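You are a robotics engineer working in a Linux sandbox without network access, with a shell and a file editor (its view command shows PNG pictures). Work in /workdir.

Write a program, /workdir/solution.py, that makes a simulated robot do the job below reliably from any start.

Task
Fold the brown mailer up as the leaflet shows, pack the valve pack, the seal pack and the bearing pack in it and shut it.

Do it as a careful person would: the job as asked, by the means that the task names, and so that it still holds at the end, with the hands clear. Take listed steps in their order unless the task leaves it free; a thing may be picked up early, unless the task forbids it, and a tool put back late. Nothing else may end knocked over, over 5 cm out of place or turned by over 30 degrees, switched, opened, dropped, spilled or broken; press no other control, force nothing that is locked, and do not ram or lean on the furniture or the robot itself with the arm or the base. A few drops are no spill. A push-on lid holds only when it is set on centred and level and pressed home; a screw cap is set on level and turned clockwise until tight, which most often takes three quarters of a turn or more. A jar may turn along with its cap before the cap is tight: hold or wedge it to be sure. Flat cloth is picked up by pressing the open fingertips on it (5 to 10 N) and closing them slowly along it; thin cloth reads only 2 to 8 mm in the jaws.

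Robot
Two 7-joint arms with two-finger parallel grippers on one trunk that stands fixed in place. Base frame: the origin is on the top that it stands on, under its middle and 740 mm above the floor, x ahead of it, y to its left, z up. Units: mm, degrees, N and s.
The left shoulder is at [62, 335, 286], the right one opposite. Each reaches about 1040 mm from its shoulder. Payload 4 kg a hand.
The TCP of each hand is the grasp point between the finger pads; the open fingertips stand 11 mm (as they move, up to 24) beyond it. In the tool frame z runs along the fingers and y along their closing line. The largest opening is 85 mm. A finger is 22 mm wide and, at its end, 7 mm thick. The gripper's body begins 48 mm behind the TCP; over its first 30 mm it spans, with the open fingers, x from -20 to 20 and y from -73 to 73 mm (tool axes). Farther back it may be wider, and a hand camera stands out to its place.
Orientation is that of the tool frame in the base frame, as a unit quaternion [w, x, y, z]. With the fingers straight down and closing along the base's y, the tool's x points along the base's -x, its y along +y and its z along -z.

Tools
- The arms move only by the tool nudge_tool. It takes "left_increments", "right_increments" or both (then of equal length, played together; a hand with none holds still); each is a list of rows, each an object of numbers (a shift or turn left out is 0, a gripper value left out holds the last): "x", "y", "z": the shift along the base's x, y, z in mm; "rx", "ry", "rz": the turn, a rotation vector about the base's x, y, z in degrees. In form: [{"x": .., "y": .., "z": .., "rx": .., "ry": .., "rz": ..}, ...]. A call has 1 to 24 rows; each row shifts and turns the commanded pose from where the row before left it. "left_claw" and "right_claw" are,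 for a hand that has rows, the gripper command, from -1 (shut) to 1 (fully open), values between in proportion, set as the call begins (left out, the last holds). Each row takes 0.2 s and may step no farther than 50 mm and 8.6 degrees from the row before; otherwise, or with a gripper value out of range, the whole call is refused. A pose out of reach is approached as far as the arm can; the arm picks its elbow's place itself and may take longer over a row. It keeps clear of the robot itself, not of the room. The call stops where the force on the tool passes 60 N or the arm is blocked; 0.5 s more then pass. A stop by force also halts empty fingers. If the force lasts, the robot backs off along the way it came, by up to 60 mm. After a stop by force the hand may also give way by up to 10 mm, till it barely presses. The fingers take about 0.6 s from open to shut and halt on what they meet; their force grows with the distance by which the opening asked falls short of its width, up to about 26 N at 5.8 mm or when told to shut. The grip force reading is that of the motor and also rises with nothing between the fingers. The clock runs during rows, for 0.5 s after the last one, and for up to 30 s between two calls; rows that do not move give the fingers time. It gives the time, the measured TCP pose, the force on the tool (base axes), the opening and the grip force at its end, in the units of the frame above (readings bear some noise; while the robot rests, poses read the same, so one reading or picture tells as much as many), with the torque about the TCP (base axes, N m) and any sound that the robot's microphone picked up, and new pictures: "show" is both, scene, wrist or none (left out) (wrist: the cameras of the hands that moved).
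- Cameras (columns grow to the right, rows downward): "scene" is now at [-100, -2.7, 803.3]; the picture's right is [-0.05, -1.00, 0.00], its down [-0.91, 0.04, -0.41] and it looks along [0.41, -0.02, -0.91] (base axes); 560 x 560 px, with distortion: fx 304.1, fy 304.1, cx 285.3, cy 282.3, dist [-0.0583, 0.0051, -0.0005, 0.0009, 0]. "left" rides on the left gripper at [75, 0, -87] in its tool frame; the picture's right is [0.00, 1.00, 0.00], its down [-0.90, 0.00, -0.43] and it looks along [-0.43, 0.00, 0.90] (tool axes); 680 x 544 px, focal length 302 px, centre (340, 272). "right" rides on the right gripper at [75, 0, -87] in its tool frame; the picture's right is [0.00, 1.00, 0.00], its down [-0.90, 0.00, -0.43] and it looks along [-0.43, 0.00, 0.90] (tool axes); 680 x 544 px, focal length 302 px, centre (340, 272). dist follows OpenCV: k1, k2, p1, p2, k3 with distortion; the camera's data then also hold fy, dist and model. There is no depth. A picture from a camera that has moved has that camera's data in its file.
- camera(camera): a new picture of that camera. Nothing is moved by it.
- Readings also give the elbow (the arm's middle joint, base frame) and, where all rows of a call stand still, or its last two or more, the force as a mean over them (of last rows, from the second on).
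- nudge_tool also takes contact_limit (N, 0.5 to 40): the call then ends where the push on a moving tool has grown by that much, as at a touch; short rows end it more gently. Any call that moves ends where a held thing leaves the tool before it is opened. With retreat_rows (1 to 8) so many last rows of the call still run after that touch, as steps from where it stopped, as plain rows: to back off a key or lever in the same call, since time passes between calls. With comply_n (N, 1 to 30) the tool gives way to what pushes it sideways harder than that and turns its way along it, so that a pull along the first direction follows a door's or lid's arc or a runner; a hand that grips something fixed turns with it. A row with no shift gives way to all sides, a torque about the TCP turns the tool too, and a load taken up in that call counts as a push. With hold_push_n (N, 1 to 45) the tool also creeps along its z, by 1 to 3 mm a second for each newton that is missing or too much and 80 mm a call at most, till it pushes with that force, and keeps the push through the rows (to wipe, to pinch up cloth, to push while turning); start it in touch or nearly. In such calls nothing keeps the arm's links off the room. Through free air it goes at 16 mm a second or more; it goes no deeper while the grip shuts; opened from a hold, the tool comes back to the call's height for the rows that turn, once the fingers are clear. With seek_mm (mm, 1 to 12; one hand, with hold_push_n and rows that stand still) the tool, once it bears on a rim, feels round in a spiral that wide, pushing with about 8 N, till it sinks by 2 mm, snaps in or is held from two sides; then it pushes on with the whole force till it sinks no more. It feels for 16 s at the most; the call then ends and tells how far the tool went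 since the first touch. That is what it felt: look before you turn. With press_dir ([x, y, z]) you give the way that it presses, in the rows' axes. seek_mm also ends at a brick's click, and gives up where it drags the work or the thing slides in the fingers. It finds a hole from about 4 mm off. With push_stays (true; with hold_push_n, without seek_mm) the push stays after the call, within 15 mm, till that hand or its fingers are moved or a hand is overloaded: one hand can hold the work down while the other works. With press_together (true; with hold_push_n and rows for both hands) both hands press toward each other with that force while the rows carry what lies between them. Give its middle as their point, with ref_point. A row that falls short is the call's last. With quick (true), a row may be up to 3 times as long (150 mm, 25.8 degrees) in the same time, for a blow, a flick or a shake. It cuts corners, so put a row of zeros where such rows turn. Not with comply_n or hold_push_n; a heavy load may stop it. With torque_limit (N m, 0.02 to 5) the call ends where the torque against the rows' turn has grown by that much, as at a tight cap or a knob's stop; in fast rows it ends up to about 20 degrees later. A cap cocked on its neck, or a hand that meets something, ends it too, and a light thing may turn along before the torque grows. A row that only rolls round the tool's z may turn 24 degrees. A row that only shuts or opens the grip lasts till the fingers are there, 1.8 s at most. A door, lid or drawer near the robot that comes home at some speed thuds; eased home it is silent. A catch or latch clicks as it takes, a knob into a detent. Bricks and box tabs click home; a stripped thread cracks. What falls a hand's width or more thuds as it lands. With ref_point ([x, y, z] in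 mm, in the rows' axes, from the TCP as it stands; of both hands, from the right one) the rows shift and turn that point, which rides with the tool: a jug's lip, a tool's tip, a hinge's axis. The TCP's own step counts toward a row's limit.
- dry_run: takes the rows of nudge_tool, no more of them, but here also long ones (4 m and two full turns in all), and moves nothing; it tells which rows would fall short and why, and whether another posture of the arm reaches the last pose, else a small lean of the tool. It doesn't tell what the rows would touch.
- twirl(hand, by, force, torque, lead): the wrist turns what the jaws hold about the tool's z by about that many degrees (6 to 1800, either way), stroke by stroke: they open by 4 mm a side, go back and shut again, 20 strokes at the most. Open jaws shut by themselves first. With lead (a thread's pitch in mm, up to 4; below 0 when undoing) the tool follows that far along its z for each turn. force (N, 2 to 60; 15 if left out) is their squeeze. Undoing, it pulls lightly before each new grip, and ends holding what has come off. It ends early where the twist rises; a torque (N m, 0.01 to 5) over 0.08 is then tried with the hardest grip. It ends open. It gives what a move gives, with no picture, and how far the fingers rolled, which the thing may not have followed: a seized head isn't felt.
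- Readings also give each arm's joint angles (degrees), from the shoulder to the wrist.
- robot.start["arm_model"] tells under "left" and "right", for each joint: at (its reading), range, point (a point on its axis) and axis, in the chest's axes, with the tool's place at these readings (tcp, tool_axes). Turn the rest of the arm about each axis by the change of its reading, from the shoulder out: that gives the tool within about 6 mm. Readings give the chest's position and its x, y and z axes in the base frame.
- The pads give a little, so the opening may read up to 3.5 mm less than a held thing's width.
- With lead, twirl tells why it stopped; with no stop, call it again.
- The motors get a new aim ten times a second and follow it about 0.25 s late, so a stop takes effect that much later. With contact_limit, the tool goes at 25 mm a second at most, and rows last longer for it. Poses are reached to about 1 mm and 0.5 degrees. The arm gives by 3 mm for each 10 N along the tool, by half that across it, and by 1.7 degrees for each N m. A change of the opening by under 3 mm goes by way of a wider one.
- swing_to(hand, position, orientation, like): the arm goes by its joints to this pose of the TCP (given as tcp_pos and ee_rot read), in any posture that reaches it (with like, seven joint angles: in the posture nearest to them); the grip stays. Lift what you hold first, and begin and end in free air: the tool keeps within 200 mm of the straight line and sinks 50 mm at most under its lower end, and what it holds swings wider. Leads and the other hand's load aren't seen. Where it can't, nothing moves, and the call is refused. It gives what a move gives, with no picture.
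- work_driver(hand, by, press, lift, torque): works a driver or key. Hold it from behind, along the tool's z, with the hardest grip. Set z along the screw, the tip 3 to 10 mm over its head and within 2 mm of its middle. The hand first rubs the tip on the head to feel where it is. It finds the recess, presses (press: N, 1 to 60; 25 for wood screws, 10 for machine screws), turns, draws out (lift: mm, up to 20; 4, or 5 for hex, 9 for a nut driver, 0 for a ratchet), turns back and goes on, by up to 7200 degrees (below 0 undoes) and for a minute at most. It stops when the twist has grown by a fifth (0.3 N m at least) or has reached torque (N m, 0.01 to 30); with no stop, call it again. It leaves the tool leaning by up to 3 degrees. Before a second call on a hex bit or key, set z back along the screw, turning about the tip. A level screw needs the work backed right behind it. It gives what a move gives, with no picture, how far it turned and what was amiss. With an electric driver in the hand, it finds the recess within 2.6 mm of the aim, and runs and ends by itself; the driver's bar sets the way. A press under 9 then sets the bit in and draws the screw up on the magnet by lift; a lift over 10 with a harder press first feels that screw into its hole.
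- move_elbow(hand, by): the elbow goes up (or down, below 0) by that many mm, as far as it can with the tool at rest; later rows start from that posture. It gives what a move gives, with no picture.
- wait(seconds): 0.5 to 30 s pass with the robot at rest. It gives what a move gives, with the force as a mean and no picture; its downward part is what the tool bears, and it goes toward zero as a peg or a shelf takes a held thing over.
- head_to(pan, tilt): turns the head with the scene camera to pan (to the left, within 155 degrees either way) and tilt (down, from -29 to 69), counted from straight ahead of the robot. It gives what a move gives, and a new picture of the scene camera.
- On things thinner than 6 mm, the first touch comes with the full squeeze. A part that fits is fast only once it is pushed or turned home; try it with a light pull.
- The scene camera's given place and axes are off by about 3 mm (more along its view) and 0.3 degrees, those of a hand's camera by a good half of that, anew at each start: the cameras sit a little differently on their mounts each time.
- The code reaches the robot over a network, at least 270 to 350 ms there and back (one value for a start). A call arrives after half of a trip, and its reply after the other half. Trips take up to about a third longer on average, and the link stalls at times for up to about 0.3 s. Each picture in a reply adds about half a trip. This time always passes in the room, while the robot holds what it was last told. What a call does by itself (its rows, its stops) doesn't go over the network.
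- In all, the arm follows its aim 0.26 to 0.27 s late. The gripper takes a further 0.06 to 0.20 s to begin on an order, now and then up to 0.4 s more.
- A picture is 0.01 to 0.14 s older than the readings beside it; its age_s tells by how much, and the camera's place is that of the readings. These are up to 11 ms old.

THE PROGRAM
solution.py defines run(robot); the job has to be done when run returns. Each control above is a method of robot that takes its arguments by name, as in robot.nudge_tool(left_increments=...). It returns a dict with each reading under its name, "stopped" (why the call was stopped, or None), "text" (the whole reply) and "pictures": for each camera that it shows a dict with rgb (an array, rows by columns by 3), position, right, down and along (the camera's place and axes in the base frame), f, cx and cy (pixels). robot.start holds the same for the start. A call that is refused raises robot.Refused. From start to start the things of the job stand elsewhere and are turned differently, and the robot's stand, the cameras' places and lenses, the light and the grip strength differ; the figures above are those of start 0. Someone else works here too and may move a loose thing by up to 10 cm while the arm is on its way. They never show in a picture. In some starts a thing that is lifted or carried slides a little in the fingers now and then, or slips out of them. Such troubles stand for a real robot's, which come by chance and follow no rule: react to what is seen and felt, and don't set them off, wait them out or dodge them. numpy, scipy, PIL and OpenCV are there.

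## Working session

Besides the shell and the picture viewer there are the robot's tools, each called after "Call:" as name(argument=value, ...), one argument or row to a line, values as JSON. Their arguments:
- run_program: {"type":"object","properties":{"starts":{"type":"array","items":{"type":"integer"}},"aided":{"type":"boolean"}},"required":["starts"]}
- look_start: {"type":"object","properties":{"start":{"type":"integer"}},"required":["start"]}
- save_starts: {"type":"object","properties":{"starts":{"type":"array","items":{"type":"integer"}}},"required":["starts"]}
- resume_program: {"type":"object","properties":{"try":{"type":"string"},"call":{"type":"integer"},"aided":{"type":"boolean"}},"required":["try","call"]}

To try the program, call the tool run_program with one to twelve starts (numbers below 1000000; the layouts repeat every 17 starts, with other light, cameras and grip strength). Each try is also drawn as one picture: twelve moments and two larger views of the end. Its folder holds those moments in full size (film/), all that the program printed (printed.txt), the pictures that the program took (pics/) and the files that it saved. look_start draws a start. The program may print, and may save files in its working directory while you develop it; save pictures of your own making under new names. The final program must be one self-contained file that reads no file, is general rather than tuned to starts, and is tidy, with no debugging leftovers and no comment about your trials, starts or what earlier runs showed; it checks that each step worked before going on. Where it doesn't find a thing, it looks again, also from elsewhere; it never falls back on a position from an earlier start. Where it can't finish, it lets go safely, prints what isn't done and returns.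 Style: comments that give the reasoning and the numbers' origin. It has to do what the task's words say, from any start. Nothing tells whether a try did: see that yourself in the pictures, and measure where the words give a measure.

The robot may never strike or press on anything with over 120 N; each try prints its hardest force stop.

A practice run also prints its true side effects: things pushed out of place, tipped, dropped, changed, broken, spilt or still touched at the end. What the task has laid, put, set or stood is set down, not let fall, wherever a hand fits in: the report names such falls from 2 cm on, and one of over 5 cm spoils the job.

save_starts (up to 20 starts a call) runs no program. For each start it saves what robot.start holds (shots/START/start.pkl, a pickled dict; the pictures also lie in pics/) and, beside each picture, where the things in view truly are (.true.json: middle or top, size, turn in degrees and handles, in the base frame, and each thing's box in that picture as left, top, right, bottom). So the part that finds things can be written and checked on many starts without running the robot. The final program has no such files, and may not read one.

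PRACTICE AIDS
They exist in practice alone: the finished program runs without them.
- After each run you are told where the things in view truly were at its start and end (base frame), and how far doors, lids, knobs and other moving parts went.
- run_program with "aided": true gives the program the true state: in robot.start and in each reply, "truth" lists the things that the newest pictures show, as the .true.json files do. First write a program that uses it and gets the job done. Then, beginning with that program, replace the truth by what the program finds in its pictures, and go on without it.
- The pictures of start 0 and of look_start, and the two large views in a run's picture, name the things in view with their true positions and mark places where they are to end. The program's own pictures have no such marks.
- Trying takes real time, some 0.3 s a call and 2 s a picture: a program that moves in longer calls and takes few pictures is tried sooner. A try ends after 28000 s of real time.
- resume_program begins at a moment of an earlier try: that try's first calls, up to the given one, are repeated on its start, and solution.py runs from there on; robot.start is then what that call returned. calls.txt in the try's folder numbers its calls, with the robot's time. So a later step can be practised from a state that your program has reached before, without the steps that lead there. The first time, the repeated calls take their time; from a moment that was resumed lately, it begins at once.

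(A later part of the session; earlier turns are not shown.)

```bash
cd /workdir && ls dev runs | head -80 && cat dev/core.py
```

```text
dev:
b.sh
base0.py
base1.py
core.py
dbg.py
e1.py
e2.py
e3.py
grip.py
job.py
kin.py
lay.py
mock.py
plans.py
rect.py
rig.py
t1.py
t2.py
top.py

runs:
002_start6
003_start12
004_start12
005_start12
006_start12
007_start12
008_start12
009_start12
010_start12
011_start12
012_start12
013_start12
014_start12
015_start12
016_start12
017_start12
import collections
import functools
import itertools

import cv2
import numpy as np
from scipy.spatial.distance import cdist
from scipy.spatial.transform import Rotation

HANDS = ("left", "right")
OTHER = {"left": "right", "right": "left"}
U, V, W = np.eye(3)


# ---------------------------------------------------------------- geometry

def sin(deg):
    return np.sin(np.radians(deg))


def cos(deg):
    return np.cos(np.radians(deg))


def unit(v):
    v = np.asarray(v, float)
    return v / np.linalg.norm(v)


def turn(axis, deg):
    """Rotation matrix about a unit axis (Rodrigues)."""
    x, y, z = axis
    k = np.array([[0, -z, y], [z, 0, -x], [-y, x, 0]], float)
    return np.eye(3) + sin(deg) * k + (1 - cos(deg)) * k @ k


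def frame(z, x):
    """Tool axes with the fingers along z and the camera's side toward x."""
    z = unit(z)
    x = unit(np.asarray(x, float) - z * (z @ x))
    return np.column_stack([x, np.cross(z, x), z])


def heading(deg):
    return np.array([cos(deg), sin(deg), 0.0])


def wrap(deg):
    return (deg + 180) % 360 - 180


def between(a, b, t):
    """The pose (place, axes) at share t of the way from pose a to pose b."""
    step = Rotation.from_matrix(b[1] @ a[1].T).as_rotvec()
    return a[0] + t * (b[0] - a[0]), Rotation.from_rotvec(t * step).as_matrix() @ a[1]


def shifted(pose, shift):
    return pose[0] + shift, pose[1]


def stack(poses):
    return np.array([p[0] for p in poses]), np.array([p[1] for p in poses])


def gap(a, b):
    """Shift (mm) and turn (degrees) from pose a to pose b."""
    c = (np.trace(b[1] @ a[1].T) - 1) / 2
    return np.linalg.norm(b[0] - a[0]), np.degrees(np.arccos(np.clip(c, -1, 1)))


def refine(poses, mm, deg):
    """The same path with no step over mm or deg."""
    out = [poses[0]]
    for a, b in zip(poses, poses[1:]):
        shift, angle = gap(a, b)
        n = int(max(1, np.ceil(shift / mm), np.ceil(angle / deg)))
        out += [between(a, b, k / n) for k in range(1, n)] + [b]
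    return out


# -------------------------------------------------------------- the mailer
# Mailer frame: origin under the floor's middle, u along the floor, v toward
# the lid, w up. Outlines are those of the flat blank in mm, measured in
# rectified hand-camera pictures. The card is 3 mm thick and bends about its
# middle layer.

CARD = 3.0
HINGE_W = CARD / 2
FLOOR_U, FLOOR_V = 108.0, 66.5
WALL_U, FRONT_V, BACK_V = 105.3, 129.5, 129.2
OUTER_U, TOP_U, INNER_U = 171.7, 178.0, 239.0
LID_U, LID_V, WING_U, TUCK_V = 97.0, 259.0, 150.7, 315.5


def mirrored(half):
    return half + [(-u, v) for u, v in half[::-1]]


def make_panels():
    """name: (parent, point on the crease, axis that folds it inward, outline)."""
    panels = {
        "floor": (None, None, None, mirrored([(FLOOR_U, -FLOOR_V), (FLOOR_U, FLOOR_V)])),
        "front": ("floor", (0, -FLOOR_V), -U, mirrored(
            [(4, -120.3), (8.5, -124), (10, -FRONT_V), (WALL_U, -FRONT_V), (WALL_U, -FLOOR_V)])),
        "back": ("floor", (0, FLOOR_V), U, mirrored([(WALL_U, FLOOR_V), (WALL_U, BACK_V)])),
        "lid": ("back", (0, BACK_V), U, mirrored([(LID_U, BACK_V), (LID_U, LID_V)])),
        "tuck": ("lid", (0, LID_V), U, mirrored(
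            [(92.5, LID_V), (92.5, 298), (90, 306.5), (84, 313), (76, TUCK_V)])),
    }
    ear = [(WALL_U, 70.3), (163.5, 70.3), (167.3, 74), (167.3, 111.5), (143, 124.5), (WALL_U, 127.3)]
    tabs = [(INNER_U, 22.5), (242, 24.5), (242, 45.5), (INNER_U, 47.5)]
    inner = [(INNER_U, 60.7), (TOP_U, 63.2)]
    sides = {
        "front ear": ("front", WALL_U, [(u, -v) for u, v in ear]),
        "back ear": ("back", WALL_U, ear),
        "outer": ("floor", FLOOR_U, [(FLOOR_U, -67.5), (OUTER_U, -67.5), (OUTER_U, 67.5), (FLOOR_U, 67.5)]),
        "top": ("outer", OUTER_U, [(OUTER_U, -63.3), (TOP_U, -63.3), (TOP_U, 63.3), (OUTER_U, 63.3)]),
        "inner": ("top", TOP_U, [(u, -v) for u, v in (tabs + inner)[::-1]] + tabs + inner),
        "wing": ("lid", LID_U, [(LID_U, 131.5), (110, 135), (125, 146), (138, 162), (WING_U, 186),
                                (WING_U, 233.5), (LID_U, 251.5)]),
    }
    for s in (1, -1):
        for name, (parent, at, outline) in sides.items():
            parent = parent if parent in panels else (parent, s)
            panels[name, s] = (parent, (s * at, 0), -s * V, [(s * u, v) for u, v in outline])
    return panels


def fill(outline, pitch):
    """Points on a flat outline and inside it, about pitch apart, in the middle layer."""
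    ring = np.array(outline, np.float32)
    points = [a + (b - a) * t for a, b in zip(ring, np.roll(ring, -1, 0))
              for t in np.arange(0, 1, 1 / np.ceil(np.linalg.norm(b - a) / pitch))]
    low, high = ring.min(0), ring.max(0)
    points += [(u, v) for u in np.arange(low[0], high[0], pitch) for v in np.arange(low[1], high[1], pitch)
               if cv2.pointPolygonTest(ring, (float(u), float(v)), True) > pitch / 2]
    return np.column_stack([np.array(points), np.full(len(points), HINGE_W)])


PANELS = make_panels()
PANEL_POINTS = {name: fill(panel[3], 10) for name, panel in PANELS.items()}


class Mailer:
    """Where the mailer lies and how far each crease is folded (degrees)."""

    def __init__(self, x, y, yaw, folds=None):
        self.x, self.y, self.yaw = x, y, yaw
        self.origin = np.array([x, y, 0.0])
        self.axes = turn(W, yaw)
        self.folds = {name: 0.0 for name in PANELS} | (folds or {})
        self.placed = {}

    def folded(self, folds):
        return Mailer(self.x, self.y, self.yaw, self.folds | folds)

    def moved(self, x, y, yaw):
        return Mailer(x, y, yaw, self.folds)

    def panel(self, name):
        """Turn and shift that take a point of the flat blank to the mailer frame."""
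        if name not in self.placed:
            parent, at, axis, _ = PANELS[name]
            if parent is None:
                self.placed[name] = np.eye(3), np.zeros(3)
            else:
                axes, shift = self.panel(parent)
                fold, at = turn(axis, self.folds[name]), np.array([*at, HINGE_W])
                self.placed[name] = axes @ fold, shift + axes @ (at - fold @ at)
        return self.placed[name]

    def on(self, name, flat):
        axes, shift = self.panel(name)
        return np.asarray(flat, float) @ axes.T + shift

    def to_base(self, points):
        return np.asarray(points, float) @ self.axes.T + self.origin

    def from_base(self, points):
        return (np.asarray(points, float) - self.origin) @ self.axes

    def place(self, pose):
        """A pose of the mailer frame in the base frame."""
        return self.to_base(pose[0]), self.axes @ pose[1]

    def points(self, without=()):
        return np.vstack([self.on(n, p) for n, p in PANEL_POINTS.items() if n not in without])


# ---------------------------------------------------------------- the robot

PAD_X, PAD_T = 11.0, 7.0


def reach(opening):
    """How far the fingertips stand beyond the TCP: the pads ride on a 57.5 mm link."""
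    return np.sqrt(57.5 ** 2 - (opening / 2 - 5.5) ** 2) - 33.3


TIP = reach(0)


@functools.lru_cache
def hand_boxes(opening):
    """The hand as boxes (middles, half sizes) in the tool frame, measured in pictures of it."""
    y, z, out = opening / 2, reach(opening), opening / 85
    boxes = [(-20, 20, -42, 42, -104, -48), (-38, 38, -38, 38, -160, -103), (-57, -30, -20, 20, -121, -83),
             (62, 101, -22, 22, -117, -80), (35, 85, -46, 46, -175, -135), (35, 70, -8, 8, -128, -100)]
    for x, y0, y1, z0, z1 in [(PAD_X, y, y + PAD_T, z - 37, z), (PAD_X, y, y + 13, z - 40, z - 6),
                              (14, y, y + 22, z - 44, z - 25), (15, y, y + 33, z - 58, z - 42),
                              (20, y * 0.6, 48 + 28 * out, z - 76, z - 58),
                              (20, 0, 64 + 10 * out, -78 - 15 * out, z - 76)]:
        boxes += [(-x, x, y0, y1, z0, z1), (-x, x, -y1, -y0, z0, z1)]
    boxes = np.array(boxes, float)
    return (boxes[:, ::2] + boxes[:, 1::2]) / 2, (boxes[:, 1::2] - boxes[:, ::2]) / 2


CORNERS = np.array(list(itertools.product((-1, 1), repeat=3)), float)


def hand_corners(pose, opening):
    middles, halves = hand_boxes(opening)
    return (middles[:, None] + halves[:, None] * CORNERS).reshape(-1, 3) @ pose[1].T + pose[0]


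def near_hand(pose, points):
    local = (points - pose[0]) @ pose[1]
    return local[(np.abs(local - (20, 0, -75)) < (105, 100, 125)).all(1)]


def hand_gap(pose, opening, points):
    """Least distance from the hand to the points, up to 25."""
    middles, halves = hand_boxes(opening)
    beyond = np.abs(near_hand(pose, points)[:, None] - middles) - halves
    return (np.linalg.norm(np.maximum(beyond, 0), axis=2) + np.minimum(beyond.max(2), 0)).min(initial=25.0)


def hand_overlap(pose, opening, points, way):
    """How far the hand has to go along a way to be clear of the points that are in it or just ahead."""
    middles, halves = hand_boxes(opening)
    way = -way @ pose[1] + 1e-9
    offset = middles - near_hand(pose, points)[:, None]
    enter = ((offset - halves * np.sign(way)) / way).max(2)
    leave = ((offset + halves * np.sign(way)) / way).min(2)
    return leave[enter < np.minimum(leave, 20)].max(initial=0.0)


class Arm:
    """One arm as a shoulder, elbow and wrist with the elbow kept up; good to a few degrees.

    Its methods take one pose or arrays of them."""

    def __init__(self, start, hand):
        model = start["arm_model"][hand]
        chest, origin = np.array(start["chest axes"]).T, np.array(start["chest position"])
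        point = np.array(model["point"]) @ chest.T + origin
        self.shoulder = np.array([*point[0, :2], point[1, 2]])
        self.upper = np.linalg.norm(point[3] - point[1])
        self.fore = np.linalg.norm(point[5] - point[3])
        self.tool = np.linalg.norm(np.array(model["tcp"]) - model["point"][5])
        self.limits = np.array(model["range"], float)
        # The two arms are mirror images, so their roll joints count opposite ways.
        sense = np.sign(model["axis"][0][2])
        self.signs = np.array([sense, 1, -sense, 1, -sense, 1, -sense])

    def joints(self, pose):
        """Joint angles for a TCP pose; out of reach, those of the straight arm."""
        place, axes = pose
        way = place - self.tool * axes[..., 2] - self.shoulder
        far = np.linalg.norm(way, axis=-1)
        bend = np.arccos(np.clip((far ** 2 - self.upper ** 2 - self.fore ** 2) / (2 * self.upper * self.fore), -1, 1))
        swing = np.arctan2(way[..., 1], way[..., 0])
        lean = np.arccos(way[..., 2] / far) - np.arctan2(self.fore * np.sin(bend), self.upper + self.fore * np.cos(bend))
        x, y, z = np.moveaxis(axes, -2, 0)
        s, c, sf, cf = (f(a)[..., None] for a in (swing, lean + bend) for f in (np.sin, np.cos))
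        under, across, along = cf * (c * x + s * y) - sf * z, c * y - s * x, sf * (c * x + s * y) + cf * z
        return self.signs * np.degrees(np.stack(
            [swing, lean, 0 * lean, bend, np.arctan2(across[..., 2], under[..., 2]),
             np.arccos(np.clip(along[..., 2], -1, 1)), np.arctan2(-along[..., 1], along[..., 0])], -1))

    def pose(self, joints):
        q = joints * self.signs
        upper = turn(W, q[0]) @ turn(V, q[1])
        fore = upper @ turn(V, q[3])
        axes = fore @ turn(W, q[4]) @ turn(V, q[5]) @ turn(W, q[6] + 180)
        return self.shoulder + self.upper * upper[:, 2] + self.fore * fore[:, 2] + self.tool * axes[:, 2], axes

    def slack(self, q):
        """Way left to the nearest joint limit or to a straight elbow or wrist, roughly in mm at the hand."""
        limits = np.minimum(q - self.limits[:, 0], self.limits[:, 1] - q) * (3, 3, 3, 5, 3, 3, 1.5)
        slack = np.minimum(limits.min(-1), np.minimum(2 * (q[..., 3] - 25), 3 * (q[..., 5] - 8)))
        # Along a path, a roll joint that jumps by half a turn has run through its end stop.
        if q.ndim > 1:
            slack[..., 1:][np.abs(np.diff(q, axis=-2)).max(-1) > 150] = -100
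        return slack

    def balls(self, pose, q, opening):
        """The whole arm as balls (x, y, z, radius), from its foot to the fingers."""
        place, axes = pose
        swing, lean = q[..., 0] * self.signs[0], q[..., 1]
        elbow = self.shoulder + self.upper * np.stack([sin(lean) * cos(swing), sin(lean) * sin(swing), cos(lean)], -1)
        chain = [self.shoulder * (1, 1, 0.1) + 0 * place, self.shoulder + 0 * place, elbow,
                 place - self.tool * axes[..., 2], place - 150 * axes[..., 2]]
        links = [a + (b - a) * k / n for a, b, n in zip(chain, chain[1:], (5, 8, 7, 5)) for k in range(n)]
        y, z = opening / 2, reach(opening)
        hand = np.array([(0, 0, -150, 42), (0, 0, -120, 42), (0, 0, -75, 32), (-44, 0, -102, 26),
                         (82, 0, -98, 28), (60, 24, -155, 30), (60, -24, -155, 30)]
                        + [(0, s * a, b, r) for s in (1, -1) for a, b, r in
                           [(48 + y / 4, -68, 24), (y + 16, z - 52, 21), (y + 6, z - 26, 14), (y + 4, z - 8, 13)]])
        middles = np.concatenate([np.stack(links, -2), hand[:, :3] @ np.swapaxes(axes, -1, -2) + place[..., None, :]], -2)
        # The links are 46 mm round; the shoulder's and elbow's housings stand out farther.
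        radii = np.array([65 if k in (5, 13) else 46 for k in range(len(links))] + list(hand[:, 3]))
        return np.concatenate([middles, radii[:, None] + 0 * middles[..., :1]], -1)


def ball_gap(a, b):
    a, b = a.reshape(-1, 4), b.reshape(-1, 4)
    return (cdist(a[:, :3], b[:, :3]) - a[:, 3:] - b[:, 3]).min()


def post_gap(points):
    """Distance to the head's post: a foot 50 mm round the origin and a rod that leans back."""
    x, y, z = np.moveaxis(points, -1, 0)
    foot = np.sqrt((x - 10) ** 2 + y ** 2 + np.maximum(z - 90, 0) ** 2) - 50
    return np.minimum(foot, np.hypot(x + 15 + z / 12, y) - 28)
```

```bash
cd /workdir && cat dev/rig.py
```

```text
class Trouble(Exception):
    """A step did not work and cannot be put right."""


class Rig:
    """Both arms: keeps their commanded poses, plays paths and plans free moves."""

    def __init__(self, robot):
        self.robot, self.reply = robot, robot.start
        self.arms = {h: Arm(robot.start, h) for h in HANDS}
        self.aim = {h: self.pose(h) for h in HANDS}
        self.opening = {h: 85.0 for h in HANDS}
        self.obstacles = [post_gap]
        self.pressing = set()

    # -- readings

    def pose(self, hand):
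        w, x, y, z = self.reply[hand + "_ee_rot"]
        return np.array(self.reply[hand + "_tcp_pos"], float), Rotation.from_quat([x, y, z, w]).as_matrix()

    def point(self, hand, part):
        place, axes = self.pose(hand)
        return place + axes @ np.asarray(part, float)

    def force(self, hand):
        return np.array(self.reply[hand + "_contact_force"], float)

    def width(self, hand):
        return self.reply[hand + "_gripper_width"]

    def picture(self, camera):
        return self.robot.camera(camera=camera)["pictures"][camera]

    # -- plain moves

    def play(self, paths, grip=None, step=45.0, swivel=8.0, rest=0, **options):
        """Run the hands through their poses side by side. True if something stopped them."""
        hands = list(paths)
        rows, at = {h: [] for h in hands}, {h: self.aim[h] for h in hands}
        for k in range(max(map(len, paths.values()))):
            goal = {h: paths[h][min(k, len(paths[h]) - 1)] for h in hands}
            n = int(max(1, *np.ceil([np.divide(gap(at[h], goal[h]), (step, swivel)).max() - 1e-6 for h in hands])))
            for h in hands:
                spin = Rotation.from_matrix(goal[h][1] @ at[h][1].T).as_rotvec(degrees=True)
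                values = np.concatenate([goal[h][0] - at[h][0], spin]) / n
                rows[h] += [dict(zip(("x", "y", "z", "rx", "ry", "rz"), values.tolist()))] * n
            at = goal
        for h in hands:
            rows[h] += [{"x": 0.0}] * rest
        self.opening.update(grip or {})
        self.pressing -= set(hands)
        claws = {h + "_claw": float(np.clip(mm / 42.5 - 1, -1, 1)) for h, mm in (grip or {}).items()}
        for k in range(0, len(rows[hands[0]]), 24):
            self.reply = self.robot.nudge_tool(
                **{h + "_increments": rows[h][k:k + 24] for h in hands}, **claws, **options)
            if self.reply["stopped"] or "out of reach" in self.reply["text"]:
                self.aim.update({h: self.pose(h) for h in hands})
                return True
        self.aim.update(at)
        return False

    def move(self, hand, poses, grip=None, **options):
        return self.play({hand: poses}, None if grip is None else {hand: grip}, **options)

    def press(self, hand, newtons):
        """Press straight down, and keep pressing while the other hand works."""
        self.move(hand, [self.aim[hand]], rest=4, hold_push_n=newtons, push_stays=True, press_dir=[0, 0, -1])
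        self.aim[hand] = self.pose(hand)
        self.pressing.add(hand)

    def swing(self, hand, pose):
        """Go by the joints to the elbow-up posture that the plans assume."""
        x, y, z, w = Rotation.from_matrix(pose[1]).as_quat().tolist()
        self.reply = self.robot.swing_to(hand=hand, position=pose[0].tolist(), orientation=[w, x, y, z],
                                         like=self.arms[hand].joints(pose).tolist())
        self.aim[hand] = self.pose(hand) if self.reply["stopped"] else pose

    # -- planning

    def survey(self, hand, path, opening):
        """Room (mm) to the joint limits and the fixed things at each pose of a stacked path, and the arm's balls."""
        arm = self.arms[hand]
        q = arm.joints(path)
        room, balls = arm.slack(q), arm.balls(path, q, opening)
        for obstacle in self.obstacles:
            room = np.minimum(room, (obstacle(balls[..., 6:, :3]) - balls[..., 6:, 3]).min(-1))
        # The hand and its camera against the arm's own foot and shoulder.
        own = balls[..., 20:, :3] - arm.shoulder
        own[..., 2] = np.maximum(own[..., 2], 0)
        return np.minimum(room, (np.linalg.norm(own, axis=-1) - balls[..., 20:, 3] - 55).min(-1)), balls

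    def margins(self, hand, path, opening, other, cloud):
        """For each pose: room for the arm, and the gaps to the other arm, the cloud and the table."""
        room, balls = self.survey(hand, stack(path), opening)
        return np.array([[r, ball_gap(b, other), hand_gap(p, opening, cloud), hand_corners(p, opening)[:, 2].min()]
                         for p, r, b in zip(path, room, balls)])

    def free_path(self, hand, start, goal, other, cloud, opening):
        """A way out and up, across by the joints and down that clears the card, the room and the other arm."""
        arm, wanted = self.arms[hand], (10, 15, 15, 35)
        # The two ends are given; near them nothing may come much closer than there.
        least = [np.minimum(wanted, self.margins(hand, [end], opening, other, cloud)[0] - 2.5) for end in (start, goal)]

        def way_out(pose, height, least):
            away = unit((pose[0] - cloud.mean(0)) * (1, 1, 0))
            for shift in (0, -60 * pose[1][:, 2], 60 * away, -140 * pose[1][:, 2], 120 * away,
                          *(far * heading(a) for far in (70, 140) for a in range(0, 360, 45))):
                out = shifted(pose, shift)
                path = refine([pose, out, shifted(out, max(0, height - out[0][2]) * W)], 15, 8)
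                if (self.margins(hand, path, opening, other, cloud) >= least).all():
                    return path

        for height in (0, 120, 200, 290, 360):
            ends = [way_out(end, height, low) for end, low in zip((start, goal), least)]
            if None in ends:
                continue
            a, b = (arm.joints(end[-1]) for end in ends)
            across = refine([arm.pose(a + t * (b - a)) for t in np.linspace(0, 1, 9 + int(np.abs(b - a).max() / 6))], 20, 8)
            near = [np.array([[gap(p, end)[0] < 45] for p in across]) for end in (start, goal)]
            allowed = np.minimum(*(np.where(n, low, wanted) for n, low in zip(near, least)))
            allowed[:, 0] = min(least[0][0], least[1][0])
            if (self.margins(hand, across, opening, other, cloud) >= allowed).all():
                return thin(ends[0] + across + ends[1][::-1])

    def route(self, goals, cloud, grip):
        """Moves that bring one hand or both through free air to their goals; None if there are none."""
        wide = {h: max(self.opening[h], grip.get(h, 0)) for h in HANDS}
        balls = lambda h, path: self.survey(h, stack(path), wide[h])[1]
        for legs in self.orders(goals):
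            at, paths = dict(self.aim), []
            for h, goal in legs:
                path = self.free_path(h, at[h], goal, balls(OTHER[h], [at[OTHER[h]]]), cloud, wide[h])
                if path is None:
                    break
                at[h] = goal
                paths.append((h, path))
            else:
                break
        else:
            return None
        moves = []
        while paths:
            (a, one), *paths = paths
            moves.append({a: one[1:]})
            if paths and paths[0][0] != a:
                b, two = paths[0]
                first, second = balls(a, one), balls(b, two)
                # Start the second arm as early as it stays clear of the first.
                for wait in range(0, len(one), 2):
                    if all(ball_gap(first[min(k, len(one) - 1)], second[min(k - wait, len(two) - 1)]) > 15
                           for k in range(wait + 1, len(one) + 1)):
                        moves[-1][b] = (two[:1] * wait + two)[1:]
                        del paths[0]
                        break
        return moves

    def follow(self, moves, grip):
        for paths in moves:
            if self.play(paths, {h: mm for h, mm in grip.items() if h in paths}):
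                raise Trouble("an arm was stopped on its way")
            # In free air the reading is the truth: the next rows then make up for what the arm is off by.
            self.aim.update({h: self.pose(h) for h in paths})

    def orders(self, goals):
        """Orders in which the hands can go: directly, or with one of them drawn back first."""
        yield from itertools.permutations(goals.items())
        for h in HANDS:
            if h not in self.pressing or h in goals:
                rest = [(o, pose) for o, pose in goals.items() if o != h]
                yield [(h, self.parked(h)), *rest, *([(h, goals[h])] if h in goals else [])]

    def parked(self, hand):
        """High up, a hand's length in front of its own shoulder and a little inward."""
        side = np.sign(self.arms[hand].shoulder[1])
        return self.arms[hand].shoulder * (1, 1, 0) + (260, -60 * side, 330), frame(-W, U)


def thin(path):
    """Drop poses from a fine path so that the rest are about one full row apart."""
    out, last = [path[0]], 0
    for k in range(1, len(path) - 1):
        shift, angle = gap(out[-1], path[k + 1])
        detour = sum(gap(a, b)[0] for a, b in zip(path[last:k + 1], path[last + 1:])) - shift
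        if shift > 45 or angle > 8 or detour > 3:
            out.append(path[k])
            last = k
    return out + [path[-1]]
```

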